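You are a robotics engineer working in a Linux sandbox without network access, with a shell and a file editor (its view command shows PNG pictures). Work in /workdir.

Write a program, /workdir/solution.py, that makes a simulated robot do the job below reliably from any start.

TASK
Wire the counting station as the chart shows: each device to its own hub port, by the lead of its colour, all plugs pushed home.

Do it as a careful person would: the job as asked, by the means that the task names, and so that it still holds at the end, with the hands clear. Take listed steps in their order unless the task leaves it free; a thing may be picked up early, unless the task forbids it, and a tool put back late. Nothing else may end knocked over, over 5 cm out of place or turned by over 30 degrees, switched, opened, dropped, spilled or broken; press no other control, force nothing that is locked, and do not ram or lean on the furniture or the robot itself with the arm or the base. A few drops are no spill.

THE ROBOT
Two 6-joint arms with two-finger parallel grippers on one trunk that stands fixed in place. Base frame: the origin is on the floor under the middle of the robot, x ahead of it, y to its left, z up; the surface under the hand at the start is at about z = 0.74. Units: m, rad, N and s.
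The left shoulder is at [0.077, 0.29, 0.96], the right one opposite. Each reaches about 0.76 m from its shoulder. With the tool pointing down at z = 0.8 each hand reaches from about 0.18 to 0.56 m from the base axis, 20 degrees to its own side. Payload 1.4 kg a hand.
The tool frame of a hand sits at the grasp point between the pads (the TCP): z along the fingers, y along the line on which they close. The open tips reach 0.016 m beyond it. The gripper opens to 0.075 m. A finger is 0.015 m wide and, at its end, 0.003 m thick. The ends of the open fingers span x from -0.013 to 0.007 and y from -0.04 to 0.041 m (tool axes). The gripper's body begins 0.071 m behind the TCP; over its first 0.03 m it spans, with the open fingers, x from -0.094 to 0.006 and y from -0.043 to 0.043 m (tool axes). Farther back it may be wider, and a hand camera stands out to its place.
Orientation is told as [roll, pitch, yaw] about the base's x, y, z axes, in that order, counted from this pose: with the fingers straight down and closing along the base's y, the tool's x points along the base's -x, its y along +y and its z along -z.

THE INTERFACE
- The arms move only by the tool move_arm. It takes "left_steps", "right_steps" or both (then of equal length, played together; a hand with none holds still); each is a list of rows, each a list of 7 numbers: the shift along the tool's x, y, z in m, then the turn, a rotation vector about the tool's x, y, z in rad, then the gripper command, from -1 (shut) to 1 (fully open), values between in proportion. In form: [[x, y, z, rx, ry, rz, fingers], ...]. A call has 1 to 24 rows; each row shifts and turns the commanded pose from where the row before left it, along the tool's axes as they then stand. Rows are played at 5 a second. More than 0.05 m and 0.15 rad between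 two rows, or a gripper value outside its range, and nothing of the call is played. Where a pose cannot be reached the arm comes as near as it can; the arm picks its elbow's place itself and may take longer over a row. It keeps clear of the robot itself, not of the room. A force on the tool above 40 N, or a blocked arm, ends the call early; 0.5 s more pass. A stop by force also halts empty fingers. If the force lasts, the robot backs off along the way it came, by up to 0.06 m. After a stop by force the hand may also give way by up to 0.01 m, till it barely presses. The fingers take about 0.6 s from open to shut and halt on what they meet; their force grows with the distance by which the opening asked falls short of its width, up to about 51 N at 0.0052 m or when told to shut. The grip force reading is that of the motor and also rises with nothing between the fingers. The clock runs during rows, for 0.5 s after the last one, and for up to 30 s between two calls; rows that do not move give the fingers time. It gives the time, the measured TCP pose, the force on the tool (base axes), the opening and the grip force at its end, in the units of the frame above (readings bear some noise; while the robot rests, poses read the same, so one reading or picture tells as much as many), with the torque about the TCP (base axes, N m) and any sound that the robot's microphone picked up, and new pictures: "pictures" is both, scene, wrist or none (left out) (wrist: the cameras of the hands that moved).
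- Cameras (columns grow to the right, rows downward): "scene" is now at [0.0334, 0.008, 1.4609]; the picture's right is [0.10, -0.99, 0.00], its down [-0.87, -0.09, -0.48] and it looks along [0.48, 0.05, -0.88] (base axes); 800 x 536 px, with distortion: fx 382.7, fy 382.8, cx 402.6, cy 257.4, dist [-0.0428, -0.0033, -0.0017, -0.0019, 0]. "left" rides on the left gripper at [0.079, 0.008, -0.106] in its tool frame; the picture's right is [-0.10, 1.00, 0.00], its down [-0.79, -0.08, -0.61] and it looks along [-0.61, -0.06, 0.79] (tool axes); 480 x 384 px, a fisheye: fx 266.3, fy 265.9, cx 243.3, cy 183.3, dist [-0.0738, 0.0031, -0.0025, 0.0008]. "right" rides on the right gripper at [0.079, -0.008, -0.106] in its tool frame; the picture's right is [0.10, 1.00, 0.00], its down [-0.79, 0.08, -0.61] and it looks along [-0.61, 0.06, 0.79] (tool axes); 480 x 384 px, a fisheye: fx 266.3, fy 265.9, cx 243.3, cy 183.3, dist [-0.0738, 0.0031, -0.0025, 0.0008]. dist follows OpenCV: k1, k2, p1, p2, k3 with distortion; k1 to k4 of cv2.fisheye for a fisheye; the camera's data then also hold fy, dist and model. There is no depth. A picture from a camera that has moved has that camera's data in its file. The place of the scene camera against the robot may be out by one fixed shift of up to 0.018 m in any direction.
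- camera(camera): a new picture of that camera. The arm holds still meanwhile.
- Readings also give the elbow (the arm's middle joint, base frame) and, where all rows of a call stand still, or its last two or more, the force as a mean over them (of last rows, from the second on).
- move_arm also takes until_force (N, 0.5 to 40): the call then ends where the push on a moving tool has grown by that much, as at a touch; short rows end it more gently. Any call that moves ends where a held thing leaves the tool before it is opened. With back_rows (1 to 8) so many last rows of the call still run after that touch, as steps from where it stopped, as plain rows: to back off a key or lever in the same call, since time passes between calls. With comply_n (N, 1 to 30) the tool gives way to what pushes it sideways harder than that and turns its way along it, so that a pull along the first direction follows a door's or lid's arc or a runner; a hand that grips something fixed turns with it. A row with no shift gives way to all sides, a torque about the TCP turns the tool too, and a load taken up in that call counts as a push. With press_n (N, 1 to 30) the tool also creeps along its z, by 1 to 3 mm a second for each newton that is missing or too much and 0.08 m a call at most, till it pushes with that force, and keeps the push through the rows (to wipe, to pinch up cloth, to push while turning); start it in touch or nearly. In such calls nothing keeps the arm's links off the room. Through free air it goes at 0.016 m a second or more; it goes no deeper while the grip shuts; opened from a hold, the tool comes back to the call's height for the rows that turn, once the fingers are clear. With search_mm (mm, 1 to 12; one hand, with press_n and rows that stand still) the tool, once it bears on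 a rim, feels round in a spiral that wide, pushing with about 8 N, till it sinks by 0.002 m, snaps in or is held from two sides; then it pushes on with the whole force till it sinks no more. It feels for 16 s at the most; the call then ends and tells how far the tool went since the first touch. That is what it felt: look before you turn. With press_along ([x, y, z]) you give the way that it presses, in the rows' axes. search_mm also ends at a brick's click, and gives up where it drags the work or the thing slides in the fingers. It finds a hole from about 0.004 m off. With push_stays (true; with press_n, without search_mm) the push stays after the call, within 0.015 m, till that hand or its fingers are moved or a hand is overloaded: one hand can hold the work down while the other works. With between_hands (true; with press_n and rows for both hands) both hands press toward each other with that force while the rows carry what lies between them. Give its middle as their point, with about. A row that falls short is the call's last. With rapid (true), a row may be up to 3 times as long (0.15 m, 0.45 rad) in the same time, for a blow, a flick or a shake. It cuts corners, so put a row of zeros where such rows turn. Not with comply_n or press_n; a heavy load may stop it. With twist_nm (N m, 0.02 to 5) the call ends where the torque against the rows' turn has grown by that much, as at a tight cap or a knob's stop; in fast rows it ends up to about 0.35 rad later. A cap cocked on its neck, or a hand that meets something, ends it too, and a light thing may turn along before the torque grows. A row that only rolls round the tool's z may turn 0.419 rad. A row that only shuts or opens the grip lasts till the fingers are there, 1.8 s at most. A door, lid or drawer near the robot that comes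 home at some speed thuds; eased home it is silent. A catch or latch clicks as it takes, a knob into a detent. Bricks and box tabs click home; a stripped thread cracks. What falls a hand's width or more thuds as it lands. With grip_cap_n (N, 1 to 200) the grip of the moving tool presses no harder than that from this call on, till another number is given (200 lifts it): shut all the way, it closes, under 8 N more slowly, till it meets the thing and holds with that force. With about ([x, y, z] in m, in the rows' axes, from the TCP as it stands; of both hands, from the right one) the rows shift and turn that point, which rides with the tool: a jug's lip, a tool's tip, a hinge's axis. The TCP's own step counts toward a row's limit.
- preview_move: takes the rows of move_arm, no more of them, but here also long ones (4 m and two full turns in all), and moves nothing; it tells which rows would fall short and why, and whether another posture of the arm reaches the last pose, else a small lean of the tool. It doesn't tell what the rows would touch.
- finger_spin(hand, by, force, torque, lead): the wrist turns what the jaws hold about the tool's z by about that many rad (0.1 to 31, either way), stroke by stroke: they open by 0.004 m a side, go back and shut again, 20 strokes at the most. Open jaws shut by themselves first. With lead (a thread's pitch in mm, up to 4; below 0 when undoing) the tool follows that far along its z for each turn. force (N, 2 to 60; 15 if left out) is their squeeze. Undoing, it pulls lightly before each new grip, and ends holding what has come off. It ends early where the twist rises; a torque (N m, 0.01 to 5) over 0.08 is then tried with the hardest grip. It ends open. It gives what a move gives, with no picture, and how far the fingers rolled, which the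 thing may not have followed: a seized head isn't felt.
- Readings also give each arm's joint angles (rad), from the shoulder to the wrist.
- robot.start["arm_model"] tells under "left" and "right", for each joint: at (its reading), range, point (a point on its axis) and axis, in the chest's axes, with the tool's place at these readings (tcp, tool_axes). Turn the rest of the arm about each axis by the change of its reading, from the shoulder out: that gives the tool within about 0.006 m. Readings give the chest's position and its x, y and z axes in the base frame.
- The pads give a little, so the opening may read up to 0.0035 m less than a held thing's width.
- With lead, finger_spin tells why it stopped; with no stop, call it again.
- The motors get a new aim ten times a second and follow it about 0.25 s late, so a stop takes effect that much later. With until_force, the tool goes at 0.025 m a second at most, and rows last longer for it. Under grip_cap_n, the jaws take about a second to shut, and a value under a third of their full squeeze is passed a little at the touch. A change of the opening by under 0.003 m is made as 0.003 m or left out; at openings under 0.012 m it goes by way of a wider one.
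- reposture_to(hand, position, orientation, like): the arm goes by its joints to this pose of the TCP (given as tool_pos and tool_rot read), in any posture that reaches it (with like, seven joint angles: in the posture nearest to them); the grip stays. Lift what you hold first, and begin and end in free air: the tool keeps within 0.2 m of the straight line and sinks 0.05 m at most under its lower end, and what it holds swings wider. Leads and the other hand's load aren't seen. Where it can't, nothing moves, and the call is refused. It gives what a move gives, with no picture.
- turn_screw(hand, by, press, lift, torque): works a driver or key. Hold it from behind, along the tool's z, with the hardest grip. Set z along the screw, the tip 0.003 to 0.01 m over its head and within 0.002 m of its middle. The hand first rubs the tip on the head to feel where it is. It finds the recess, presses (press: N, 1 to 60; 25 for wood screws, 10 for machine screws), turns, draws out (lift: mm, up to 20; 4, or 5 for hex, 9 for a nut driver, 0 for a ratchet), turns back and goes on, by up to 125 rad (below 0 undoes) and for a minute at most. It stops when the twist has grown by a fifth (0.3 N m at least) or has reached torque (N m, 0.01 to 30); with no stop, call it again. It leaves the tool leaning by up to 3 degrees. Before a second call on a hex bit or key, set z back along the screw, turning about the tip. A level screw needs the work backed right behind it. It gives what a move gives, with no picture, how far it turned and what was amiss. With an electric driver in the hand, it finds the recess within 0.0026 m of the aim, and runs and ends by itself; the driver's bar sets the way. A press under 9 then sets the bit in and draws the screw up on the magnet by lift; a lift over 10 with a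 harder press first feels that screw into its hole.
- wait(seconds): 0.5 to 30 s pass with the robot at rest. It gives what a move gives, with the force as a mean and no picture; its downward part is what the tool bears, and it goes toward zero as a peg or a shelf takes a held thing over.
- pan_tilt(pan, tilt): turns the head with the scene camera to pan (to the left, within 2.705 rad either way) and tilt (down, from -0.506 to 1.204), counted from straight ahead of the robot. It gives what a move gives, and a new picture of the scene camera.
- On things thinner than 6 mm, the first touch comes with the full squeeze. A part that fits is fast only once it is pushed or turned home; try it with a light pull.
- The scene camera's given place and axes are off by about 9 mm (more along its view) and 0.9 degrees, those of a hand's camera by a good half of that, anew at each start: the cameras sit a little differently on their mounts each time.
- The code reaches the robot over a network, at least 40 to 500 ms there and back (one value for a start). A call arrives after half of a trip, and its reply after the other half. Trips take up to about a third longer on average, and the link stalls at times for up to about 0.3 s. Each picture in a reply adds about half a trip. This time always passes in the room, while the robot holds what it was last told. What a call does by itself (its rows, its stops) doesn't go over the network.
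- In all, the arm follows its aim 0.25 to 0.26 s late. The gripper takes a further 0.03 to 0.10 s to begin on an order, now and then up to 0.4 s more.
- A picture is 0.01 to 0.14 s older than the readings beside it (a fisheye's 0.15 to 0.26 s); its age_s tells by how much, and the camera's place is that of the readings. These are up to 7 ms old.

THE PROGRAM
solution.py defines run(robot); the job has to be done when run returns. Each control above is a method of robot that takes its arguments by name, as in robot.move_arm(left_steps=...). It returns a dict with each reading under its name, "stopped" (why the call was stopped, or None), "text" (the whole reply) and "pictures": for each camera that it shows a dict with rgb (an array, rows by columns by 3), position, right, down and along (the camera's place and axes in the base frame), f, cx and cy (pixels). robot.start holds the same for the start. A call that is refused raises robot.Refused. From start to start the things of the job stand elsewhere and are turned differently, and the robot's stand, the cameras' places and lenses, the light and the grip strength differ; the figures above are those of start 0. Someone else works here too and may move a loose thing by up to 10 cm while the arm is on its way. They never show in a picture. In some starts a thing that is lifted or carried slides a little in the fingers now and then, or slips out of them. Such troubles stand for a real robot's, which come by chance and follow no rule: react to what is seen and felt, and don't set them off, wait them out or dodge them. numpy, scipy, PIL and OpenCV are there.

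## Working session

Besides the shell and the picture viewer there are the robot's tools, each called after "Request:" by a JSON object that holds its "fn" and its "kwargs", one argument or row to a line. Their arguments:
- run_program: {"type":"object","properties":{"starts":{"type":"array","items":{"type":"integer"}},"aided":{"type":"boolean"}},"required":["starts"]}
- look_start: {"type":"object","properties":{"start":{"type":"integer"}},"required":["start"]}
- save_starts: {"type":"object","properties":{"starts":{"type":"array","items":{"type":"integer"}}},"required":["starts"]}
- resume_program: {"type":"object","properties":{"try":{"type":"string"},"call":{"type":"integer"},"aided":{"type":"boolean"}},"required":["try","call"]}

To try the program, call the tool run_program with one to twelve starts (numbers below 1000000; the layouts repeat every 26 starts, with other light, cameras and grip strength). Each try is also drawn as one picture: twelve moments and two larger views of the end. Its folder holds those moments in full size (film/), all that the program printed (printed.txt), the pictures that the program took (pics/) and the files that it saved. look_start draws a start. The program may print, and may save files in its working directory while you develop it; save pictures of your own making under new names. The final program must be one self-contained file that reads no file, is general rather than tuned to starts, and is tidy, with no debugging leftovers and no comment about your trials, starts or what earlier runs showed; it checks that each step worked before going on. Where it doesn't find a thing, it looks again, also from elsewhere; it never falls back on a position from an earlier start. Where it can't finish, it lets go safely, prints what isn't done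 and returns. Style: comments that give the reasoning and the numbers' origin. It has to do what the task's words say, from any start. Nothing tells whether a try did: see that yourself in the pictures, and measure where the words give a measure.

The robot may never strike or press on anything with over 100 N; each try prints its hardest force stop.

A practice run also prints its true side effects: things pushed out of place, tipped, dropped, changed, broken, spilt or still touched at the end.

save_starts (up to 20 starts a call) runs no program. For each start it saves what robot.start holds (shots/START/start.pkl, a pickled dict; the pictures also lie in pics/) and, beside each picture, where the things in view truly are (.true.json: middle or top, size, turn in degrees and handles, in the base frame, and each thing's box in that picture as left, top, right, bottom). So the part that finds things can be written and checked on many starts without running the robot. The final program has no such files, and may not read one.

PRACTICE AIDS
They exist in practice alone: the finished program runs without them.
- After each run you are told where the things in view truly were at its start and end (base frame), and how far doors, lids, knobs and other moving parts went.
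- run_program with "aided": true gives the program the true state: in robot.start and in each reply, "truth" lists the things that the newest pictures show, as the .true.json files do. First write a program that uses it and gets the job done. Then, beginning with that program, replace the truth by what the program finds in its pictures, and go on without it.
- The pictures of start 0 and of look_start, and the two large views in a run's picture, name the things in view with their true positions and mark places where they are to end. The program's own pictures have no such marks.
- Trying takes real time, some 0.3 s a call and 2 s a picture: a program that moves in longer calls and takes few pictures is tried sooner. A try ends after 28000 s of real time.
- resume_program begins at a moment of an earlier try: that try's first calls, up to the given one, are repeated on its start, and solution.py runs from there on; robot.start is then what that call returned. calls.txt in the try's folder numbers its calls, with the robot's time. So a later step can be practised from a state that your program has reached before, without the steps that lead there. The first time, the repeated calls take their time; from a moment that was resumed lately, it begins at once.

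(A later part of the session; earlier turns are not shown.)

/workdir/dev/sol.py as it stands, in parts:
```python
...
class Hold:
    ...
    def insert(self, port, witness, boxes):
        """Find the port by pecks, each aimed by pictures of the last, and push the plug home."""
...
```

```bash
cd /workdir; cat dev/p4*.py
```

```text
# ---------------------------------------------------------------------------
# Taking a plug, carrying it and pushing it home
# ---------------------------------------------------------------------------
FINGER_ROOM = 0.013     # opening beyond a plug's width: more than the aim's error, less than a neighbour's gap
PAD_GIVE = 0.001        # by this much the opening reads less than a held plug's width
FINGER_END = np.array([0.005, 0, 0.016])    # between the fingers' ends, in the tool's frame
HELD_AT = -0.019        # the rear third is held, so that the fingers stay off the device when the plug is home
MOST_ROLL = 0.4         # rolled any more, the hand's upper finger would close above a lying plug
ON_EDGE = 0.95          # a plug that is rolled further than this is taken by its broad faces
TRAIL_Z = 0.085         # over the plugs that are home, yet so low that a cable cannot fall on a device
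LANE_X = -0.095         # from here back, the hand passes all devices at that height
PUSHES = (12, 20, 27, 32)       # N; plugs need 6 to 24 N by their kind, and get little more than it takes
HOME_GAP = 0.0018       # a plug that is home is flush; one that waits at its catch stands out by 3 mm


def port_frame(port):
    return shift(0, PORTS[port][1], PORT_Z)


def label_mask(view, port):
    """The pixels of a port's label, against which its plug has no outline."""
    canvas = np.zeros(view.value.shape, np.float32)
    corners = np.array(list(product([0], (-0.5, 0.5), (-0.5, 0.5)))) * [0, *LABEL_SIZE]
    paint(canvas, view.project(corners + [0, PORTS[port][1], LABEL_Z]))
    return canvas


def widened(mask, pixels=2):
    return cv2.dilate(mask, np.ones((2 * pixels + 1,) * 2))


class Grasp:
    """A way to take a plug by its sides. Only a hand that leans back over the cable can plug it in."""

    def __init__(self, arm, pitch, reverse=False, lean=0.0):
        self.arm, self.pitch, self.reverse, self.lean = arm, pitch, reverse, lean

    def roll(self, plug):
        """Pads are too rough to set a rolled plug straight, so the hand rolls with it."""
        roll = plug.roll - np.copysign(np.pi / 2, plug.roll) * (abs(plug.roll) > ON_EDGE)
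        return self.lean + (np.clip(roll, -MOST_ROLL, MOST_ROLL) if abs(roll) > 0.07 else 0)

    def opening(self, plug):
        return min(plug.shape.extent(plug.roll - self.roll(plug)) + FINGER_ROOM, OPEN_WIDTH)

    def tool(self, plug):
        """The tool's pose, with the fingers' ends 1 mm over the level of the plug's underside."""
        axes = (euler(self.roll(plug), tilt(plug.frame), heading(plug.frame))
                @ hand_axes(0, self.pitch, np.pi * self.reverse))
        end = apply(plug.frame, [-0.013 if self.reverse else -0.016 if plug.kind == "pair" else HELD_AT, 0, 0])
        underside = 0 if end[2] < 0.02 else end[2] - plug.shape.height / 2
        end[2] = underside + 0.001 + abs(np.sin(self.roll(plug))) * self.opening(plug) / 2
        return pose(axes, end - axes @ FINGER_END)

    def carried(self, plug, frame):
        """The tool's pose once it has carried the plug to this one."""
        return frame @ inverse(plug.frame) @ self.tool(plug)

    def fits(self, plug, boxes, room=0.005, carried_to=None):
        """Whether the hand has room and reach at the plug, or with the plug once that is carried to a pose."""
        tool = self.tool(plug) if carried_to is None else self.carried(plug, carried_to)
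        return (self.arm.clearance(tool, self.opening(plug), boxes) > room
                and self.arm.reaches(tool, shift(0, 0, 0.05) @ tool))


class Hold:
    """A plug that a hand closes on."""

    def __init__(self, grasp, plug):
        self.arm, self.plug, self.grasp = grasp.arm, plug, grasp
        self.held = None        # the plug's frame in the tool's
        self.aim = np.zeros(3)  # what friction and sag take from a move at the port, added to the next one
        self.run_up = None      # joint turns from just before the port to where a peck starts
        self.port = self.witness = None     # where it is being plugged in, and the other arm, which watches that

    def tool(self, frame):
        return frame @ inverse(self.held)

    def check(self):
        if self.arm.width < 0.004:
            raise Trouble("the plug slipped out")

    # -- taking and laying down ---------------------------------------------
    def take(self):
        """From a hover to fingers shut on a lying plug. Each look corrects what the last move missed."""
        arm = self.arm
        goal = self.grasp.tool(self.plug)
        for _ in range(4):
            arm.opening = self.grasp.opening(self.plug)
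            arm.move(shift(0, 0, 0.014) @ goal, speed=0.1)
            arm.settle(shift(0, 0, 0.014) @ goal, 0.002, 2)
            # Aimed 2 mm too deep, the fingers' ends surely come down on the table.
            view = arm.look(arm.nudge(0, 0, -0.016, 0.04, picture=True))
            self.plug = self.plug.fit_lying(view, 0.0025, widened(arm.finger_mask(view), 1))
            if self.plug.match < 0.35:
                raise Trouble("the plug is not between the fingers")
            goal = self.grasp.tool(self.plug)
            miss = euler(0, 0, -heading(self.plug.frame)) @ (apply(arm.pose, FINGER_END) - apply(goal, FINGER_END))
            askew = euler(0, 0, -heading(self.plug.frame)) @ rotvec(arm.pose[:3, :3] @ goal[:3, :3].T)
            if abs(miss[0]) < 0.003 and abs(miss[1]) < 0.0045 and miss[2] < 0.0035 and abs(askew[0]) < 0.1:
                return self.close()
            arm.nudge(0, 0, 0.016, 0.08)
        raise Trouble("the fingers do not come down beside the plug")

    def take_in_port(self):
        """The same for a plug that sticks in its port."""
        goal = self.grasp.tool(self.plug)
        self.arm.move(shift(0, 0, 0.014) @ goal, speed=0.1)
        self.arm.settle(shift(0, 0, 0.014) @ goal, 0.002, 2)
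        self.arm.nudge(0, 0, -0.014, 0.04)
        self.arm.settle(goal, 0.001, 3)
        self.close()

    def close(self):
        """Closing pads centre the plug and turn its length along them."""
        arm, held = self.arm, inverse(self.arm.pose) @ self.plug.frame
        arm.squeeze = LIGHT_GRIP
        arm.grip(0, rest=6)
        self.check()
        if self.plug.kind != "pair":    # squeezed hard, two plugs would ride up on each other
            if arm.width > np.hypot(self.plug.shape.width, self.plug.shape.height) + 0.001:
                raise Trouble("the fingers hold more than the plug")
            arm.squeeze = FIRM_GRIP
            arm.grip(0, rest=2)
        along = unit(held[:3, 0] * [1, 0, 1])
        across = [0, np.sign(held[1, 1]), 0] if self.flush else unit(np.cross(held[:3, 2], along))
        middle = self.plug.shape.middle
        self.held = pose(np.c_[along, across, np.cross(along, across)], apply(held, middle) * [1, 0, 1]) @ shift(*-middle)

    @property
    def flush(self):
        """Whether the opening is the plug's width. Held by its corners, or with a cable, it is wider."""
        return -0.0012 < self.arm.width + PAD_GIVE - self.plug.shape.width < 0.0009

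    def carry(self, goal, height, lane=True, run_in=(0, 0, 0)):
        """Take the tool up to a height, across (if asked, first back from the devices) and down to this pose."""
        arm = self.arm
        arm.local = np.eye(4)
        up = arm.highest(arm.pose, height)
        out = shift(min(0, LANE_X - up[0, 3]), 0, 0) @ up
        over = arm.highest(shift(*-np.array(run_in)) @ goal, height)
        arm.move(up, *[out][:lane and arm.reaches(out, margin=0.04)],
                 over if arm.reaches(over, margin=0.04) else arm.highest(goal, height), speed=0.12)
        self.check()
        arm.move(goal, speed=0.1)
        self.check()

    def lay(self):
        """Down until a finger's end is on the table, and let go."""
        arm = self.arm
        lowest = apply(arm.pose, FINGER_END)[2] - abs(arm.pose[2, 1]) * arm.width / 2
        arm.nudge(0, 0, -0.002 - lowest, 0.05)
        if self.plug.kind == "pair" and arm.width > 0.022:
            self.part()
        self.let_go()

    def let_go(self):
        self.arm.grip(min(self.arm.width + FINGER_ROOM, OPEN_WIDTH), rest=2, may_stop=True)
        self.arm.nudge(0, 0, 0.035, 0.06)

    def part(self):
        """Friction keeps two laid plugs together. Shut fingers go down between their cables and open a gap."""
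        arm = self.arm
        frame = arm.pose @ self.held
        ahead = unit(frame[:3, 0] * [1, 1, 0])
        left, right = sorted(self.plug.plugs, key=lambda plug: -plug.middle @ self.plug.frame[:3, 1])
        between = apply(frame, [-BODY - CONE - 0.004, (right.shape.width - left.shape.width) / 4, 0])
        above = shift(*(between - apply(arm.pose, FINGER_END))[:2], 0.016) @ arm.pose
        arm.grip(arm.width + FINGER_ROOM, rest=2)
        arm.nudge(0, 0, 0.02, 0.06)
        arm.opening, arm.squeeze = 0, FIRM_GRIP
        arm.move(above, speed=0.06, rest=2)
        arm.settle(above, 0.001, 3)
        arm.nudge(0, 0, -0.017, 0.04)
        # Pushed at the back only, the plugs would just turn their noses together; so on between the bodies.
        arm.grip(0.013, rest=2)
        arm.nudge(*0.026 * ahead, 0.04)

    # -- plugging in --------------------------------------------------------
    def measure(self, reply):
        """Where the plug is now. The own camera places the hand; the other sees from the side how the plug has slid."""
        def covered(view):
            return np.maximum(self.plug.silhouette(view, 5), widened(self.arm.finger_mask(view)))

        self.check()
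        self.plug.frame = self.arm.pose @ self.held
        self.arm.look(reply, lambda view: self.plug.silhouette(view, 5))
        self.plug.frame = self.arm.pose @ self.held
        view = self.witness.look(hidden=covered)
        hidden = widened(np.maximum(self.arm.finger_mask(view), label_mask(view, self.port)), 1)

        def trial(x, z, angle):
            pads = self.plug.frame @ shift(HELD_AT, 0, 0) @ pose(turn([0, angle, 0]), [x, 0, z])
            return (self.plug.moved(pads @ shift(-HELD_AT, 0, 0))
                    .fit(view, [0.002, 0.0001, 0.002, 0.002, 0.08, 0.002], (3, 2, 2), pads, hidden))

        plug = trial(0, 0, 0)
        if plug.match < 0.7:
            slid = max((trial(*slide) for slide in product((0, -0.005, 0.005), (0, -0.004, 0.004), (0, -0.25, 0.25))),
                       key=lambda other: other.match)
            if slid.match > max(0.6, plug.match + 0.15):
                plug = slid
        # In deep shadow there is no outline to fit; the plug then counts as held as before.
        if plug.match > 0.45:
            self.plug, self.held = plug, inverse(self.arm.pose) @ plug.frame

    @property
    def tip(self):
        """The end of the plug's tip, counted from the middle of the port's mouth."""
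        return apply(inverse(port_frame(self.port)) @ self.plug.frame, [self.plug.shape.tip, 0, 0])

    def joints(self, x, y=0.0, z=0.0, force=0.0):
        """The joint commands that bring the tip to this place, straight along the port, and push."""
        length = self.plug.shape.tip
        joints = self.arm.joints_for(self.tool(shift(*(self.aim + [x - length, y, z])) @ port_frame(self.port)))
        return joints + self.arm.wind_up(joints, apply(self.held, [length, 0, 0]), [force, 0, 0])

    def go(self, way, speeds, picture=True):
        arm = self.arm
        rows = arm.rows_to([arm.chain(joints)[0] for joints in way], speeds)
        return arm.play(rows + [np.zeros(6)], picture, may_stop=True)

    def peck(self, y, z):
        """Draw back, come in slowly and press with some 9 N, which takes a tip that is in the mouth a little way in."""
        near = self.joints(-0.003, y, z)
        self.measure(self.go([self.joints(-0.01, y, z), near + self.run_up, near + self.run_up, near,
                              self.joints(0.004, y, z, 1), self.joints(0.004, y, z, 6)],
                             [0.09, 0.06, 0.06, 0.025, 0.015, 0.05]))

    @property
    def snapped(self):
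        return "snap" in " ".join(self.arm.sounds)

    def push(self):
        """Push ever harder until the plug snaps in. False if it only sits on the rim."""
        for force in PUSHES:
            if self.snapped:
                return True
            depth = self.tip[0]
            hard = self.joints(depth + 0.002, force=force)
            reply = self.go([hard, hard, self.joints(depth, force=3)], 0.07)
            if not self.snapped:
                self.measure(reply)
                if self.tip[0] < 0.0025:
                    return False
        if self.snapped or self.tip[0] > self.plug.shape.tip - HOME_GAP:
            return True
        raise Trouble("the plug jams")

    def insert(self, port, witness, boxes):
        """Find the port by pecks, each aimed by pictures of the last, and push the plug home."""
        self.port, self.witness = port, witness
        self.arm.sounds.clear()
        self.measure(None)
        if self.arm.clearance(self.tool(port_frame(port)), self.arm.width, boxes) < -0.003:
            raise Trouble("the plug has tipped in the fingers")
        # If every joint comes in from the same side each time, its friction leaves the same error each time.
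        near = self.joints(-0.003)
        turns = self.joints(-0.018) - near
        self.run_up = np.copysign(np.maximum(np.abs(turns), FRICTION_SPAN), turns)
        if self.tip[0] < -0.002:
            self.measure(self.go([near + self.run_up] * 2 + [near], [0.06, 0.06, 0.025]))
            self.aim[1:] -= 0.8 * self.tip[1:]
        # The mouth catches a tip within about 1 mm. Each miss makes the port less likely to be just there.
        spots = np.array(list(product(np.arange(-6, 7), repeat=2))) * 0.0005
        odds = (1 + ((spots / 0.001) ** 2).sum(1)) ** -2
        for _ in range(16):
            if self.tip[0] > 0.001 and self.push():
                # Slack first: joints that are still wound up would jerk the opening fingers into the device.
                self.go([self.joints(self.plug.shape.tip)], 0.05, picture=False)
                return self.let_go()
            if self.tip[0] > -0.002:
                odds *= 1 - 0.7 * np.exp(-((spots - self.tip[1:]) ** 2).sum(1) / 0.001 ** 2)
            spot = spots[odds.argmax()]
            self.peck(*spot)
            if self.tip[0] < -0.004:
                raise Trouble("something is in the way at the port")
            if self.tip[0] < 0.001:
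                self.aim[1:] -= 0.6 * np.clip(self.tip[1:] - spot, -0.004, 0.004)
        raise Trouble("the tip does not find the port")
```

```bash
cd /workdir; cat dev/p5*.py
```

```text
# ---------------------------------------------------------------------------
# The job
# ---------------------------------------------------------------------------
TABLE_AREA = (-0.26, 0.14, -0.62, 0.62)     # where leads are looked for: all that lies before the chart
MIDDLE_Y = 0.025        # a plug this near the hub's middle lies clear of both short leads once they are plugged in
ROUNDS = 1
MOST_BEND = 0.9         # a plug that is laid down further round from its cable's pull flips when it is let go
TIP_OVER = 0.8          # a plug on edge falls over from 0.5 to 0.7 rad on, by its kind
SPRING_BACK = 0.4       # else it turns back by about this share of that angle
CALIBRATION_POSES = [   # x, y, z, pitch, yaw for the left hand: they show labels and move every joint
    (-0.13, 0.14, 0.13, -0.5, -0.2), (-0.13, 0.22, 0.07, -0.55, -0.9), (-0.07, 0.05, 0.05, -0.65, 0),
    (-0.12, 0, 0.06, -0.4, 0.8), (-0.11, 0.06, 0.11, -0.1, 0)]
SPARE_POSES = [(-0.15, y, 0.1, -0.2, 0) for y in (0.1, 0.2, 0.02, 0.3, 0.15, 0.25)]


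class Lead:
    def __init__(self, colour, ports):
        self.colour = colour
        self.hub, self.device = sorted(ports, key=lambda port: PORTS[port][0] != "hub")
        self.ports = [self.hub, self.device]
        self.side = np.sign(PORTS[self.device][1])
        # Every cable is 0.10 to 0.13 m longer than the way between its ports.
        self.length = abs(PORTS[self.hub][1] - PORTS[self.device][1]) + 0.12
        self.long = self.length > 0.3
        self.cells = np.zeros((0, 2))   # where the head camera last saw its colour on the table
        self.loose = []                 # and its plugs there
        self.tipping = 1                # the way that a plug on edge is tipped over next
        self.wrong = []                 # readings of plugs that the fingers or a closer look disproved


class Job:
    def __init__(self, robot):
        self.robot = robot
        self.arms = [Arm(robot, "left"), Arm(robot, "right")]
        self.station, self.view, self.hold, self.leads = None, None, None, []
        self.plugged = {}       # the plugs that are in their ports, home or not, as last seen

    def home(self, port):
        return port in self.plugged and self.plugged[port].frame[0, 3] > -HOME_GAP

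    # -- looking ------------------------------------------------------------
    def prepare(self):
        """Find the station, and learn each arm's errors from its labels."""
        for arm in self.arms:
            arm.opening = OPEN_WIDTH
            arm.park()
        for head in (None, (0, 1.0), (0.3, 1.0), (-0.3, 1.0), (0, 0.75)):
            reply = self.robot.pan_tilt(pan=head[0], tilt=head[1]) if head else self.robot.camera(camera="scene")
            self.view = View(reply["pictures"]["scene"])
            self.station = find_station(self.view)
            if self.station:
                break
        else:
            raise Trouble("the station is not in sight")
        self.leads = [Lead(colour, [port for port, own in enumerate(self.station.colours) if own == colour])
                      for colour in COLOURS]
        for arm in self.arms:
            arm.station, arm.base = self.station, inverse(self.station.frame)
            for count, (x, y, z, pitch, yaw) in enumerate(CALIBRATION_POSES + SPARE_POSES):
                if count >= len(CALIBRATION_POSES) and arm.fingertip_pixels() is not None:
                    break
                arm.local = np.eye(4)
                goal = pose(hand_axes(0, pitch, yaw * arm.sign), [x, y * arm.sign, z])
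                arm.note_fingertips(arm.look(arm.move(goal, picture=True)))
            arm.park()

    def survey(self):
        """A head picture with both arms out of the way."""
        if any("pop" in sound for arm in self.arms for sound in arm.sounds):    # a plug has come out somewhere
            self.inspect_all()
        self.clear_hands()
        view = View(self.robot.camera(camera="scene")["pictures"]["scene"])
        view.pose, self.view = self.view.pose, view
        free = 1 - device_mask(view)
        for lead in self.leads:
            # A cable is two pixels wide here and pales by the blur; specks of grain are shorter than it.
            _, parts, sizes, _ = cv2.connectedComponentsWithStats((view.tints[lead.colour] * free > 0.7).astype(np.uint8))
            pixels = np.argwhere((parts > 0) & (sizes[parts, cv2.CC_STAT_AREA] > 12))[:, ::-1]
            cells = view.on_level(pixels, 0.004)[:, :2] if len(pixels) else np.zeros((0, 2))
            lead.cells = cells[np.all((cells > TABLE_AREA[::2]) & (cells < TABLE_AREA[1::2]), axis=1)]

    def look_down(self, x, y):
        """A picture from a hand that points down. It is finer than the head's and also shows what is beside the devices."""
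        arm = self.engage(self.arms_for(y)[0])
        arm.opening = OPEN_WIDTH
        poses = [pose(hand_axes(0, pitch, 0), [x + 0.1 * pitch, y, SAFE_Z]) for pitch in (0, -0.1, -0.2, -0.35)]
        view = arm.look(arm.travel(next((goal for goal in poses if arm.reaches(goal, margin=0.04)), poses[-1]), picture=True))
        return view, arm.finger_mask(view)

    def seated(self, view, hidden, port):
        """The plug that this picture shows in the port, or None."""
        colour = self.station.colours[port]
        covers = [hidden, label_mask(view, port)] + [mask for other, mask in view.masks.items() if other != colour]
        plug = max((Plug(colour, PORTS[port][2], shift(-gap, 0, 0) @ port_frame(port))
                    .fit(view, [0.003, 0.0003, 0.0002, 0.02, 0.01, 0.02], (3, 2, 2), hidden=widened(np.max(covers, 0), 1))
                    for gap in (0, 0.003, 0.006, 0.009)), key=lambda plug: plug.match + 10 * plug.frame[0, 3])
        return plug if plug.match > 0.45 else None

    def inspect(self, *ports):
        """See from above which of these neighbouring ports hold a plug, and how far it stands out."""
        middle = np.mean([PORTS[port][1] for port in ports])
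        expected = [port for port in ports if self.plugged.pop(port, None)]
        for x, y in ((-0.04, 0), (-0.05, 0.06), (-0.05, -0.06)):
            view, hidden = self.look_down(x, middle + y)
            for port in ports:
                plug = None if self.home(port) else self.seated(view, hidden, port)
                if plug:
                    self.plugged[port] = plug
            if all(map(self.home, expected)):
                break

    def inspect_all(self):
        for arm in self.arms:
            arm.sounds.clear()
        for port in range(0, len(PORTS), 2):
            self.inspect(port, port + 1)

    def loose_plugs(self, lead, view, hidden=0, area=TABLE_AREA):
        """The lead's plugs that lie in an area of this picture, by their ports."""
        hidden = np.maximum(hidden, device_mask(view))
        for plug in self.plugged.values():
            hidden = np.maximum(hidden, plug.silhouette(view, 2))
        ports = [port for port in lead.ports if port not in self.plugged]
        kinds = [PORTS[port][2] for port in ports]
        readings = [plug for plug in search(view, lead.colour, kinds, hidden, area)
                    if not any(plug.kind == other.kind and np.linalg.norm(plug.middle - other.middle) < 0.012
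                               for other in lead.wrong)]
        return dict(zip(ports, share_out(readings, kinds).values()))

    def seek(self, lead, port, y):
        return self.loose_plugs(lead, *self.look_down(-0.07, y), (*TABLE_AREA[:2], y - 0.16, y + 0.16))[port]

    def find(self, lead, port):
        plugs = self.loose_plugs(lead, self.view)
        plug, lead.loose = plugs[port], [plug for plug in plugs.values() if plug]
        for y in sorted((0.45, 0.27, 0.09, -0.09, -0.27, -0.45), key=lambda y: abs(y - PORTS[port][1])):
            plug = plug or self.seek(lead, port, y)
        if not plug:
            lead.wrong.clear()
            raise Trouble("the plug is not in sight")
        return plug

    def other(self, arm):
        return self.arms[arm is self.arms[0]]

    def engage(self, arm):
        self.other(arm).park()
        return arm

    # -- planning -----------------------------------------------------------
    def boxes(self, but=None):
        """What the hand has to keep clear of: the devices and the plugs in them."""
        plugs = [(-BODY - CONE, 0, PORTS[port][1] - 0.009, PORTS[port][1] + 0.009, PORT_Z + 0.006)
                 for port in self.plugged if port != but]
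        return np.array([*DEVICES, *plugs])

    def arms_for(self, *ys):
        return self.arms if sum(ys) > 0 else self.arms[::-1]

    def plugging_grasps(self, plug, port):
        """The grasps with which this plug could be pushed home."""
        grasps = [Grasp(arm, pitch) for arm in self.arms_for(plug.middle[1], PORTS[port][1])
                  for pitch in (-0.7, -0.75, -0.6, -0.5)]
        return [grasp for grasp in grasps if abs(plug.roll) < MOST_ROLL + 0.05
                and grasp.fits(plug, self.boxes(port), 0.002, port_frame(port))]

    def direct_grasp(self, plug, port, room=0.005):
        """One of those with which it can also be taken, or None."""
        return next((grasp for grasp in self.plugging_grasps(plug, port)
                     if grasp.fits(plug, self.boxes(port), room)), None)

    def spots(self, lead, plug, port, aside):
        """Places to lay a plug down at, the best first, each with the heading that the plug will come to rest in."""
        anchors = [np.array([-BODY - CONE, PORTS[port][1]]) for port in lead.ports if port in self.plugged]
        taken = cKDTree(np.concatenate(
            [other.cells for other in self.leads if other is not lead] + [[[1.0, 0]]]
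            + [apply(mate.frame, mate.shape.body)[::8, :2] for mate in lead.loose if mate.kind != plug.kind]))
        # A long lead's first plug goes most of its way now: the cable then trails straight and hardly turns it.
        near = [-0.12, PORTS[port][1], 0] if lead.long and not anchors else plug.middle
        behind, boxes, spots = apply(plug.frame, [-0.13, 0, 0]), self.boxes(), []
        for x, y in product((-0.07, -0.09, -0.11, -0.13), (-0.01, 0.005, 0.02) * np.array(lead.side) if aside
                            else np.arange(-0.45, 0.46, 0.015)):
            drawn = np.array([x, y]) - behind[:2]
            pull = np.arctan2(drawn[1], drawn[0])
            for bend in np.linspace(-MOST_BEND, MOST_BEND, 9):
                spot = lying(plug.colour, plug.kind, (x, y), pull + bend)
                cover = apply(spot.frame, np.outer(np.arange(0.01, -0.06, -0.015), [1, 0, 0]))
                if any(np.linalg.norm(cover[-1, :2] - anchor) > lead.length - 0.05 for anchor in anchors):
                    continue
                gaps = np.minimum(taken.query(cover[:, :2])[0], box_gaps(cover, boxes))
                rest = wrap(pull + (1 - SPRING_BACK) * bend)
                cost = (np.maximum(0, 0.03 - gaps).sum() + 0.3 * np.linalg.norm(spot.middle - near)
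                        + max(0, 0.11 - np.linalg.norm(drawn))      # a cable can be drawn but not pushed
                        + 0.03 * abs(rest) + 0.02 * bend ** 2)
                spots.append((cost, len(spots), spot, rest, wrap(pull - heading(plug.frame)) + bend))
        return [entry[2:] for entry in sorted(spots)[:500]]

    def detour(self, lead, plug, port, aside=False):
        """A grasp, and the tool's pose at a free spot from which the plug can then be taken for plugging in."""
        boxes, spots = self.boxes(), self.spots(lead, plug, port, aside)
        later = self.plugging_grasps(lying(plug.colour, plug.kind, plug.middle, 0), port)
        # The hand rolls a plug level, or one on edge past its tipping point: the other way if that did not last.
        rolls = [0] if abs(plug.roll) < ON_EDGE else [plug.roll + TIP_OVER * lead.tipping * way for way in (1, -1)]
        for lean in (0, 0.25, -0.25):
            grasps = [Grasp(arm, pitch, reverse, lean) for pitch in (-0.6, -0.3, 0) for reverse in (False, True)
                      for arm in self.arms_for(plug.middle[1])]
            grasps = [(grasp, hand_angles(grasp.tool(plug))[2]) for grasp in grasps if grasp.fits(plug, boxes)]
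            # Best with room for a swing of 17 degrees either way; at the least, a step in the right direction.
            for roll, swings in product(rolls, ((-0.3, 0.3), (0,), ())) if grasps else ():
                for spot, rest, turned in spots:
                    spot = lying(plug.colour, plug.kind, spot.middle, heading(spot.frame), roll)
                    # The hand has to go round the way that the cable does, or it winds the cable up.
                    grasp = next((grasp for grasp, yaw in grasps if abs(yaw + turned) < np.pi
                                  and grasp.fits(plug, boxes, carried_to=spot.frame)), None)
                    laid = (lying(plug.colour, plug.kind, spot.middle, rest + swing) for swing in swings)
                    if grasp and all(any(next_grasp.fits(way, boxes) for next_grasp in later) for way in laid):
                        return grasp, grasp.carried(plug, spot.frame)
        raise Trouble("no grasp reaches the plug")

    # -- acting -------------------------------------------------------------
    def fetch(self, lead, port, plug, aside=False):
        """Take a loose plug. Returns the spot to lay it at, or None if it can go straight into its port."""
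        for _ in range(4):
            grasp, spot = None if aside else self.direct_grasp(plug, port), None
            if not grasp:
                grasp, spot = self.detour(lead, plug, port, aside)
            arm = self.engage(grasp.arm)
            arm.opening = grasp.opening(plug)
            seen = plug.found_again(arm.look(arm.travel(shift(0, 0, 0.05) @ grasp.tool(plug), picture=True)))
            if seen.match < 0.55:
                seen = self.seek(lead, port, np.clip(plug.middle[1], -0.45, 0.45))
                if not seen:
                    lead.wrong.append(plug)
                    raise Trouble("the plug is not where it was seen")
                plug = seen
                continue
            planned, plug = plug, seen
            if (grasp.fits(plug, self.boxes(), 0.001) and abs(np.sin(plug.roll - planned.roll)) < MOST_ROLL
                    and np.linalg.norm(plug.middle - planned.middle) < 0.02):
                break
        else:
            raise Trouble("the looks at the plug do not agree")
        self.hold = hold = Hold(grasp, plug)
        hold.take()
        hold.check()
        if spot is None and not hold.flush:
            if abs(arm.width + PAD_GIVE - SHAPES[PORTS[sum(lead.ports) - port][2]].width) < 0.0008:
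                lead.wrong.append(plug)     # it is the lead's other plug
            raise Trouble(f"the fingers hold {1000 * arm.width:.1f} mm, which is not the plug's width")
        lead.wrong.clear()
        if abs(plug.roll) > ON_EDGE:
            lead.tipping *= -1
        return spot

    def way_to(self, goal):
        """The height for carrying one plug, and whether by the lane. Low is best: lifted, it twists its lead over."""
        low, high = sorted((goal[1, 3], self.hold.arm.pose[1, 3]))
        crossing = any(low - 0.02 < PORTS[port][1] < high + 0.02 for port in self.plugged)
        return (TRAIL_Z, True) if crossing else (PORT_Z + 0.014, False)

    def lay_at(self, spot):
        self.hold.carry(shift(0, 0, 0.015) @ spot, *self.way_to(spot))
        self.hold.lay()
        self.hold = None

    def watch(self, arm, port):
        """Bring this hand to where its camera sees the port from the side, over the cables and clear of the other hand."""
        arm.opening = 0.02
        for gap, pitch, yaw in product((0.135, 0.16), (-0.75, -0.5), (1.2, 1.0, 0.8)):
            axes = hand_axes(0, pitch, -yaw * arm.sign)
            end = np.array([-0.025 - gap / np.tan(yaw), PORTS[port][1] + gap * arm.sign, 0.08])
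            goal = pose(axes, end - axes @ FINGER_END)
            if arm.reaches(goal) and arm.clearance(goal, arm.opening, self.boxes()) > 0.01:
                try:
                    arm.travel(goal, 0.11, rest=1)
                    return arm
                except Trouble:     # the robot keeps its arms further apart than that
                    continue
        raise Trouble("the other hand cannot watch the port")

    def plug_in(self, port):
        """Push the held plug home, and see that it stays when the hand is off."""
        witness = self.watch(self.other(self.hold.arm), port)
        self.plugged.pop(port, None)
        self.hold.insert(port, witness, self.boxes())
        self.plugged[port], self.hold = self.hold.plug, None
        witness.park()
        self.inspect(port)

    def connect(self, lead, port):
        """One step towards having this plug home: turn it the right way, plug it in, or push it the last bit."""
        if port in self.plugged:
            plug = self.plugged[port]
            grasp = self.direct_grasp(plug, port, 0.001)
            if not grasp:
                raise Trouble("no grasp reaches the plug in its port")
            self.engage(grasp.arm).opening = grasp.opening(plug)
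            grasp.arm.look(grasp.arm.travel(shift(0, 0, 0.05) @ grasp.tool(plug), picture=True))
            self.hold = Hold(grasp, plug)
            self.hold.take_in_port()
            return self.plug_in(port)
        spot = self.fetch(lead, port, self.find(lead, port))
        if spot is not None:
            return self.lay_at(spot)
        goal = self.hold.tool(shift(-0.018 - self.hold.plug.shape.tip, 0, 0) @ port_frame(port))
        self.hold.carry(goal, *self.way_to(goal))
        self.plug_in(port)

    def bay(self, lead):
        """The y at which a lead is laid out: its first plug then goes straight in, and leaves room at the second."""
        if lead.long:
            return PORTS[lead.device][1] - 0.055 * lead.side
        return PORTS[lead.hub][1] - 0.034

    def crowding(self, lead, frame):
        """How much of other leads lies where this one would, with its plugs at that frame."""
        x, y, _ = apply(inverse(frame), np.concatenate(
            [np.pad(other.cells, ((0, 0), (0, 1))) for other in self.leads if other is not lead])).T
        return np.count_nonzero((np.abs(y) < 0.048) & (x < 0.03) & (x > (-0.07 if lead.long else -0.15)))

    def berth(self, lead, pair, yaw):
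        """The frame to lay a pair at: its bay if that is free, else a free place outside the other short lead's."""
        def frame(y):
            return pose(euler(0, 0, yaw), [-0.05 - 0.025 * abs(np.sin(yaw)), y, 0.005]) @ shift(BODY / 2, 0, 0)

        bays = [self.bay(other) for other in self.leads if other is not lead and not other.long]
        places = [y for y in self.bay(lead) + np.arange(-0.4, 0.401, 0.01)
                  if abs(y) < 0.4 and all(abs(y - bay) > 0.1 for bay in bays) and (y * lead.side > 0 or not lead.long)]
        return frame(min(places, key=lambda y: abs(y - self.bay(lead)) + 0.02 * self.crowding(lead, frame(y))))

    def lay_out(self, lead):
        """Carry a whole lead by both plugs to its bay, facing the devices as nearly as a hand can turn it."""
        plugs = list(self.loose_plugs(lead, self.view).values())
        if len(plugs) < 2 or not all(plugs) or not Pair(plugs).tidy:
            return
        pair, boxes = Pair(plugs), self.boxes()
        grasps = [Grasp(arm, pitch, reverse, lean) for lean in (0, 0.2, -0.2) for pitch in (-0.3, -0.6, 0)
                  for reverse in (False, True) for arm in self.arms_for(pair.middle[1], self.bay(lead))]
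        grasps = [grasp for grasp in grasps if grasp.fits(pair, boxes)]
        # A long lead points along the table, with its loop to the outside: the table is not deep enough for it.
        for yaw in -lead.side * np.arange(1.05 * lead.long, 1.9, 0.1):
            berth = self.berth(lead, pair, yaw)
            grasp = next((grasp for grasp in grasps if grasp.fits(pair, boxes, carried_to=berth)), None)
            if grasp:
                break
        else:
            raise Trouble("no grasp reaches the lead")
        twist = pose_twist(inverse(berth) @ pair.frame)
        if np.linalg.norm(twist[:2]) < 0.02 and abs(twist[5]) < 0.35:
            return
        goal, arm = grasp.carried(pair, berth), self.engage(grasp.arm)
        arm.opening = grasp.opening(pair)
        pair = pair.found_again(arm.look(arm.travel(shift(0, 0, 0.05) @ grasp.tool(pair), picture=True)))
        if pair.match < 0.55 or not pair.tidy or not grasp.fits(pair, boxes, 0.001):
            raise Trouble("the lead is not where it was seen")
        self.hold = Hold(grasp, pair)
        self.hold.take()
        # The loop hangs clear of the table on the way, and is then drawn out behind the plugs.
        height, run_in = (0.2, 0.07) if lead.long else (0.1, 0.04)
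        self.hold.carry(shift(0, 0, 0.012) @ goal, height, run_in=run_in * berth[:3, 0])
        self.hold.lay()
        self.hold = None

    def let_go(self):
        """After trouble: set down what a hand holds."""
        hold, self.hold = self.hold, None
        if not hold:
            return
        arm = hold.arm
        self.other(arm).park()
        if arm.opening == 0 and arm.width > 0.004 and apply(arm.pose, FINGER_END)[2] > 0.012:
            arm.nudge(min(0, -0.09 - arm.pose[0, 3]), 0, 0, 0.05)
            hold.lay()
        else:
            hold.let_go()

    def clear_hands(self):
        self.let_go()
        for arm in self.arms:
            arm.park()

    def attempt(self, lead, step, *arguments):
        """Do a step on a fresh head picture; whether it went through."""
        try:
            self.let_go()
            self.survey()
            step(lead, *arguments)
            return True
        except (Trouble, self.robot.Refused) as trouble:
            print(f"{lead.colour} lead: {trouble}")
            return False

    def stage(self, lead):
        for _ in range(3):
            if any(port in self.plugged for port in lead.ports) or self.attempt(lead, self.lay_out):
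                return

    def wire(self, lead):
        """The plug that lies before its port goes in first; the other's long way then leaves no end loose."""
        for port in lead.ports[::-1] if lead.long else lead.ports:
            troubles = 0
            for _ in range(6):
                if self.home(port) or troubles == 3:
                    break
                troubles += not self.attempt(lead, self.connect, port)

    def work(self):
        self.survey()
        # The short leads lie on each other's side, so the first may have to wait beside its bay for the second.
        first, second = sorted((lead for lead in self.leads if not lead.long),
                               key=lambda lead: self.crowding(lead, shift(-0.036, self.bay(lead), 0)))
        for _ in range(ROUNDS):
            for lead in (first, second, first):
                self.stage(lead)
            for lead in sorted(self.leads, key=lambda lead: lead.long):
                if lead.long:
                    self.stage(lead)
                self.wire(lead)
            self.let_go()
            self.inspect_all()
            if all(map(self.home, range(len(PORTS)))):
                break
        self.survey()
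```

```bash
cd /workdir; cat dev/harness.py; cat tmp/ed.py; cat tmp/tops.py; cat tmp/brief.py; cat tmp/ov.py; cat dev/build.sh
```

```text
import resource,sys,pickle,time,traceback,os
sys.path.insert(0,'/workdir/dev')
import sol
from sol import *
np.set_printoptions(linewidth=200,suppress=True)
sys.stdout=open('log.txt','w',buffering=1) if '/runs/' in os.getcwd() else sys.stdout
REC=[];G=dict(verb=1,calls=0,t=0,job=None,img=0,truth=None)
def show(P): return '%s %s'%((P[:3,3]*1000).round(1),np.degrees(hand_angles(P)).round(1))
def showp(P): return '%s %s'%((P[:3,3]*1000).round(1),np.degrees(Rotation.from_matrix(P[:3,:3]).as_euler('xyz')).round(1))
def desc(p): return 'None' if p is None else '%s %s%s(%4.0f,%4.0f,%4.0f) s%.0f f%.2f m%.2f'%(p.colour,p.kind,'^%.0f'%np.degrees(p.roll) if abs(p.roll)>0.07 else '',*(p.middle[:2]*1000),np.degrees(heading(p.frame)),p.score,p.fill,p.match)
def say(*a): print('%4d %5.0f'%(G['calls'],G['t']),*a,flush=True)
class Spy:
    def __init__(s,r): s.r=r;s.start=r.start;s.Refused=r.Refused
    def __getattr__(s,k):
        f=getattr(s.r,k)
        def g(**kw):
            if G['calls']>G.get('limit',450): raise SystemExit
            r=f(**kw);G['calls']+=1;G['t']=r.get('t',G['t'])
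            if r.get('stopped') or r.get('heard') or 'out of reach' in r['text']: say('   !',k,r.get('stopped'),r.get('heard'),[l for l in r['text'].split('\n') if 'reach' in l or ': ' not in l])
            if 'truth' in r and r['truth']: G['truth']=r['truth']
            return r
        return g
def wrapm(cls,name,after=None,before=None):
    f=getattr(cls,name)
    def g(self,*a,**k):
        if before: before(self,*a,**k)
        r=f(self,*a,**k)
        if after: after(self,r,*a,**k)
        return r
    setattr(cls,name,g)
def overlay(view,plugs,name,centre=None,Z=4,W=130,H=110,pts=None):
    u=view.project(plugs[0].middle if centre is None else centre)
    x0,y0=int(u[0]-W/2),int(u[1]-H/2)
    im=cv2.getRectSubPix(view.lens['rgb'],(W,H),(float(np.clip(x0+(W-1)/2,0,479)),float(np.clip(y0+(H-1)/2,0,383))))
    im=cv2.resize(im[:,:,::-1],None,fx=Z,fy=Z,interpolation=cv2.INTER_CUBIC)
    f=lambda px:((px-[x0,y0]+0.5)*Z-0.5)
    for p in plugs:
        for q in f(p.outline(view)[1]): cv2.circle(im,tuple(np.round(q).astype(int)),1,(255,255,255),-1)
        m=view.project(apply(p.frame,p.shape.metal));cv2.polylines(im,[np.round(f(m[hull(m)])).astype(np.int32)],True,(255,0,255),1)
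    if pts is not None:
        for q in f(view.project(pts)): cv2.circle(im,tuple(np.round(q).astype(int)),2,(0,255,255),-1)
    im=np.ascontiguousarray(im[::-1,::-1]) if view.lens['model']=='fisheye' else im
    cv2.putText(im,'%d c%d %s'%(G['img'],G['calls'],name),(5,18),0,0.6,(0,255,255),2)
    cv2.imwrite('ov_%03d_%03d.jpg'%(G['calls'],G['img']),im);G['img']+=1
def topview(view,name):
    y,x=np.meshgrid(np.arange(0.58,-0.6,-0.0015),np.arange(0.14,-0.27,-0.0015))
    u=view.project(np.stack([x,y,0*x+0.004],-1)).astype(np.float32)
    im=cv2.remap(view.lens['rgb'],u[...,0],u[...,1],cv2.INTER_CUBIC)[:,:,::-1].copy()
    cv2.putText(im,name,(5,18),0,0.6,(0,255,255),2)
    return im
def a_look(arm,v,*a,**k):
    G['view']=v
    REC.append(dict(kind='look',call=G['calls'],side=arm.side,lens={k:x for k,x in v.lens.items() if k!='rgb'},pose=v.pose.copy(),tool=arm.pose,mount=arm.mount,marks=v.marks,joints=arm.joints,read=arm.read,command=arm.command))
wrapm(Arm,'look',a_look)
def a_play(arm,r,*a,**k):
    G['F']=arm.base[:3,:3]@r[arm.side+'_force']
    if G['verb']>1: say('     ',arm.side[0],show(arm.pose),'lag',((arm.read[:3,3]-arm.command[:3,3])*1000).round(1),'F',G['F'].round(1),'w',arm.width)
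wrapm(Arm,'play',a_play)
def checkpoint(job):
    r=job.robot;job.robot=None
    for a in job.arms: a.robot=None
    pickle.dump((job,G['calls']),open('cp_%03d.pkl'%G['calls'],'wb'))
    job.robot=r
    for a in job.arms: a.robot=r
def slim(v):
    v.rgb=v.value=v.tints=v.masks=None
def a_survey(job,r):
    say('SURVEY home',[p for p in range(8) if job.home(p)])
    cv2.imwrite('top_%03d.jpg'%G['calls'],topview(job.view,'call %d'%G['calls']))
    keep=job.view;import copy;job.view=copy.copy(keep);slim(job.view)
    for a in job.arms: slim(a.eye)
    checkpoint(job);job.view=keep
wrapm(Job,'survey',a_survey)
wrapm(Job,'loose_plugs',lambda j,r,l,v,*a:(say('  sees',v.lens['model'][:4],*map(desc,r.values())),[overlay(v,[p for p in r.values() if p],'hover',Z=2,W=260,H=220) for _ in [0] if v.lens['model']=='fisheye' and any(r.values())]))
wrapm(Pair,'found_again',lambda p,r,v:say('  pair',desc(r),'w %.1f gap %.1f'%(r.shape.width*1000,r.gap*1000),r.tidy))
wrapm(Plug,'found_again',lambda p,r,v:(say('  hover',desc(r),'tilt %.0f'%np.degrees(tilt(r.frame)),'off',((r.middle-p.middle)*1000).round(1),'marks',v.marks),overlay(v,[r],'hover')))
wrapm(Hold,'carry',None,lambda h,g,*a,**k:say('  carry',h.arm.side,h.plug.kind,show(g),a))
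wrapm(Job,'detour',lambda j,r,*a,**k:say('  detour',r[0].arm.side,'pitch',r[0].pitch,'rev',r[0].reverse,'lean',r[0].lean,'->',show(r[1])))
wrapm(Hold,'take',lambda h,r:(say('  took',h.arm.side,'pitch',h.grasp.pitch,desc(h.plug),'w %.1f'%(h.arm.width*1000),'held',showp(h.held),'end in plug',(apply(inverse(h.held),FINGER_END)*1000).round(1)),overlay(G['view'],getattr(h.plug,'plugs',[h.plug]),'take')))
def a_measure(h,r,*a):
    v=G['view'];e=apply(inverse(port_frame(h.port))@h.plug.frame,[h.plug.shape.tip,0,0])
    say('    tip',h.plug.kind,(e*1000).round(1),'rpy',np.degrees(Rotation.from_matrix(h.plug.frame[:3,:3]).as_euler('xyz')).round(1),'m%.2f'%h.plug.match,'end',(apply(inverse(h.held),FINGER_END)*1000).round(1)[::2],'p%.1f'%np.degrees(Rotation.from_matrix(h.held[:3,:3]).as_euler('xyz'))[1],'F',G['F'].round(0),'marks',v.marks)
    REC[-1].update(plug=(h.plug.colour,h.plug.kind,h.plug.frame.copy()),holder=h.arm.pose,port=h.port,width=h.arm.width)
    overlay(v,[h.plug],'tip',pts=apply(port_frame(h.port),[[0,0,0]]),Z=6,W=86,H=73)
wrapm(Hold,'measure',a_measure)
def a_insp(j,p,v,hid,port):
    say('  inspect',port,'none' if p is None else 'x %.1f m%.2f'%(p.frame[0,3]*1000,p.match),'marks',v.marks)
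    overlay(v,[p or Plug(j.station.colours[port],PORTS[port][2],port_frame(port))],'inspect',Z=6,W=86,H=73)
wrapm(Job,'seated',a_insp)
def a_prep(job,r):
    for a in job.arms: say('cal',a.side,len(a.sightings),a.fingertip_pixels() is not None,np.degrees(a.errors[:6]).round(1))
    say('station',showp(job.station.frame))
wrapm(Job,'prepare',a_prep)
def start(robot,cp=None):
    spy=Spy(robot)
    if cp:
        job,G['calls']=pickle.load(open(cp,'rb'));job.robot=spy
        for a in job.arms: a.robot=spy;a.__dict__.setdefault('squeeze',14)
    else:
        job=Job(spy);job.prepare()
    G['job']=job
    return job
def finish():
    pickle.dump(REC,open('rec.pkl','wb'))
    say('END home',[p for p in range(8) if G['job'].home(p)] if G['job'] else None,'cpu %.0f'%time.process_time(),'MB',resource.getrusage(0).ru_maxrss//1000)
def sub(f,a,b,n=1):
    f='/workdir/dev/'+f;s=open(f).read(); assert s.count(a)==n,(f,a,s.count(a)); open(f,'w').write(s.replace(a,b))
def between(f,a,b,new):
    f='/workdir/dev/'+f;s=open(f).read(); i=s.index(a); j=s.index(b,i+1) if b else len(s); open(f,'w').write(s[:i]+new+s[j:])
A,P,H,J,B='p2_arm.py','p3_plug.py','p4_hold.py','p5_job.py','p1_base.py'
import sys,glob,cv2,numpy as np
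d=sys.argv[1];a=int(sys.argv[2]) if len(sys.argv)>2 else 0;b=int(sys.argv[3]) if len(sys.argv)>3 else a+15
F=sorted(glob.glob('/workdir/runs/%s/top_*.jpg'%d),key=lambda f:int(f.split('_')[-1][:-4]))
T=[];last=None
for f in F:
    im=cv2.imread(f);g=cv2.GaussianBlur(im[25:],(0,0),1.5).astype(int)
    if last is None or (np.abs(g-last).max(2)>35).sum()>25: T.append(cv2.resize(im[:,:740],None,fx=0.66,fy=0.66,interpolation=cv2.INTER_AREA))
    last=g
print(len(T),'distinct');T=T[a:b]
while len(T)%3: T.append(T[0]*0)
cv2.imwrite('/workdir/tmp/%s.png'%(sys.argv[4] if len(sys.argv)>4 else 'a'),np.vstack([np.hstack(T[i:i+3]) for i in range(0,len(T),3)]))
import sys,re
d=sys.argv[1];lo=int(sys.argv[2]) if len(sys.argv)>2 else 0;hi=int(sys.argv[3]) if len(sys.argv)>3 else 9999
c=0;out=[];tips=0;last=None
for l in open('/workdir/runs/%s/log.txt'%d):
    m=re.match(r' *(\d+) +\d+ +(.*)',l)
    if m: c=int(m[1]);t=m[2]
    else: t=l.rstrip()
    if not lo<=c<=hi: continue
    if t.startswith('tip'): tips+=1;continue
    if t.startswith('took'): t=re.sub(r' s0 f0.00| held.*','',t).replace('pitch ','')
    elif t.startswith('detour'): t=re.sub(r'\s+',' ',t).replace('pitch ','').replace('rev False ','').replace('lean 0 ','');t=re.sub(r'(\d)\.\d*([ \]])',r'\1\2',t[t.index('->'):]) if 0 else t
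    elif t.startswith('!'): t=t.replace('move_arm ','').replace('None ','').replace('[]','')[:110]+(' after %d looks'%tips if tips else '');tips=0
    elif m and not t.startswith('END'): continue
    elif t.startswith(' ') or t.startswith('Trace'): continue
    if t!=last: print(c,t)
    last=t
"""ov.py RUN call,call-call,... [cols] : overlays of those calls -> b.png"""
import sys,glob,cv2,numpy as np,os
d=glob.glob('/workdir/runs/%s*'%sys.argv[1])[0]
rs=[tuple(map(int,(x.split('-')*2)[:2])) for x in sys.argv[2].split(',')]
n=int(sys.argv[3]) if len(sys.argv)>3 else 4
F=[f for f in sorted(glob.glob(d+'/ov_*_*.jpg')) if any(a<=int(os.path.basename(f).split('_')[1])<=b for a,b in rs)]
w=1560//n;h=w*11//13
T=[cv2.resize(cv2.imread(f),(w,h),interpolation=cv2.INTER_AREA) for f in F]
while len(T)%n: T.append(T[0]*0)
cv2.imwrite('/workdir/tmp/b.png',np.vstack([np.hstack(T[i:i+n]) for i in range(0,len(T),n)]))
#!/bin/bash
cd /workdir/dev; cat p[0-9]_*.py > sol.py
```

```bash
cd /workdir; bash dev/build.sh; python3 -c "import sys; sys.path.insert(0,'dev'); import sol"; ls runs | tail -20
```

```text
012_start3
013_start3
014_start3
015_start3
016_start3
017_start3
018_start3
019_start3
020_start3
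021_start0
021_start1
022_start1
023_start0
023_start1
023_start2
023_start4
023_start5
023_start6
024_start6
025_start6
```

Request:
{"fn": "resume_program", "kwargs": {
  "try": "023_start6",
  "call": 21
}}

```text
start 6: the program ran to its end; ended at 1032 s after 430 calls; force stops 0; side effects: none; picture: runs/026_start6/film.png
truly, at the start (base frame, m): green lead middle [0.46, 0.335, 0.742]; green flat plug middle [0.329, 0.284, 0.745], turned 68.0 degrees; green barrel plug middle [0.347, 0.329, 0.745], turned 68.0 degrees; blue lead middle [0.374, -0.195, 0.742]; blue flat plug middle [0.379, -0.1, 0.745], turned -18.0 degrees; blue jack plug middle [0.426, -0.112, 0.745], turned -18.0 degrees; red lead middle [0.385, 0.132, 0.742]; red flat plug middle [0.388, 0.04, 0.745], turned 167.0 degrees; red square plug middle [0.341, 0.049, 0.746], turned 167.0 degrees; yellow lead middle [0.516, -0.432, 0.742]; yellow flat plug middle [0.409, -0.393, 0.745], turned 82.0 degrees; yellow slim plug middle [0.417, -0.346, 0.744], turned 82.0 degrees
truly, at the end (base frame, m): green lead middle [0.357, 0.132, 0.758]; green flat plug middle [0.446, -0.018, 0.775], turned -90.0 degrees; green barrel plug middle [0.446, 0.275, 0.776], turned -90.0 degrees; blue lead middle [0.371, 0.084, 0.759]; blue flat plug middle [0.446, 0.026, 0.776], turned -90.0 degrees; blue jack plug middle [0.448, 0.14, 0.776], turned -90.0 degrees; red lead middle [0.327, -0.145, 0.742]; red flat plug middle [0.411, -0.134, 0.745], turned -99.0 degrees; red square plug middle [0.421, -0.153, 0.746], turned -84.0 degrees; yellow lead middle [0.344, -0.18, 0.757]; yellow flat plug middle [0.446, -0.062, 0.775], turned -90.0 degrees; yellow slim plug middle [0.445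, -0.33, 0.776], turned -90.0 degrees; wiring chart middle [0.739, 0.056, 0.873], turned -79.0 degrees; blank block middle [0.378, -0.641, 0.75], turned -13.0 degrees; figure five block middle [0.436, -0.641, 0.752], turned -84.0 degrees; letter f block middle [0.376, -0.699, 0.752], turned -78.0 degrees
```

```bash
cd /workdir; python3 tmp/brief.py 026_start6; python3 tmp/tops.py 026_start6
```

```text
28 took right -0.6 blue pair( -61, -67,  71) m0.95 w 26.2
49 took left -0.6 red pair( -96,  86,-103) m0.91 w 31.2
67 red lead: the fingers do not come down beside the plug
109 detour left -0.6 rev True -> [-130.9 -54.2 17. ] [ 0. -34.4 -81.3]
113 red lead: the plug is not where it was seen
129 took right -0.7 red square^5( -64, -93,  -3) m0.71 w 15.8
129 red lead: the fingers hold 15.8 mm, which is not the plug's width
146 red lead: the plug is not in sight
151 red lead: the plug is not where it was seen
160 took left -0.7 blue flat( -35,  35,  -4) m0.93 w 15.8
172 ! snap  after 4 looks
187 took left -0.7 blue jack( -42,  -5, -16) m0.85 w 8.8
201 ! snap  after 5 looks
216 took right -0.3 yellow pair( -50,-331, 172) m0.95 w 16.6
226 yellow lead: the fingers do not come down beside the plug
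246 yellow lead: the plug is not between the fingers
254 detour right -0.6 -> [-127. -252.1 14.6] [ 51.3 -23.2 40. ]
262 took right -0.6 yellow slim( -52,-258,  89) m0.92 w 11.8
274 ! snap  after 4 looks
290 took right -0.7 yellow flat( -70,-237,  63) m0.86 w 15.8
302 ! snap  after 4 looks
316 took left 0 green pair(-125, 347, 159) m0.87 w 27.4
338 took left -0.75 green barrel( -96, 252, -86) m0.93 w 9.9
352 ! snap  after 5 looks
361 detour left -0.6 lean 0.25 -> [-77.9 262.2 20.4] [ 17.2 -33.2 -73.6]
367 took left -0.6 green flat( -40, 258, -89) m0.60 w 16.3
375 detour left 0 -> [-70. 255. 17.] [ 0. 0. -63.7]
381 took left 0 green flat( -63, 257,-100) m0.57 w 16.0
395 took left -0.5 green flat( -68, 256,-102) m0.68 w 15.8
414 green lead: something is in the way at the port
429 took left -0.6 green flat( -36,  18, -35) m0.75 w 15.8
447 ! snap  after 15 looks
451 END home [0, 1, 2, 4, 7] cpu 76 MB 185
19 distinct
```

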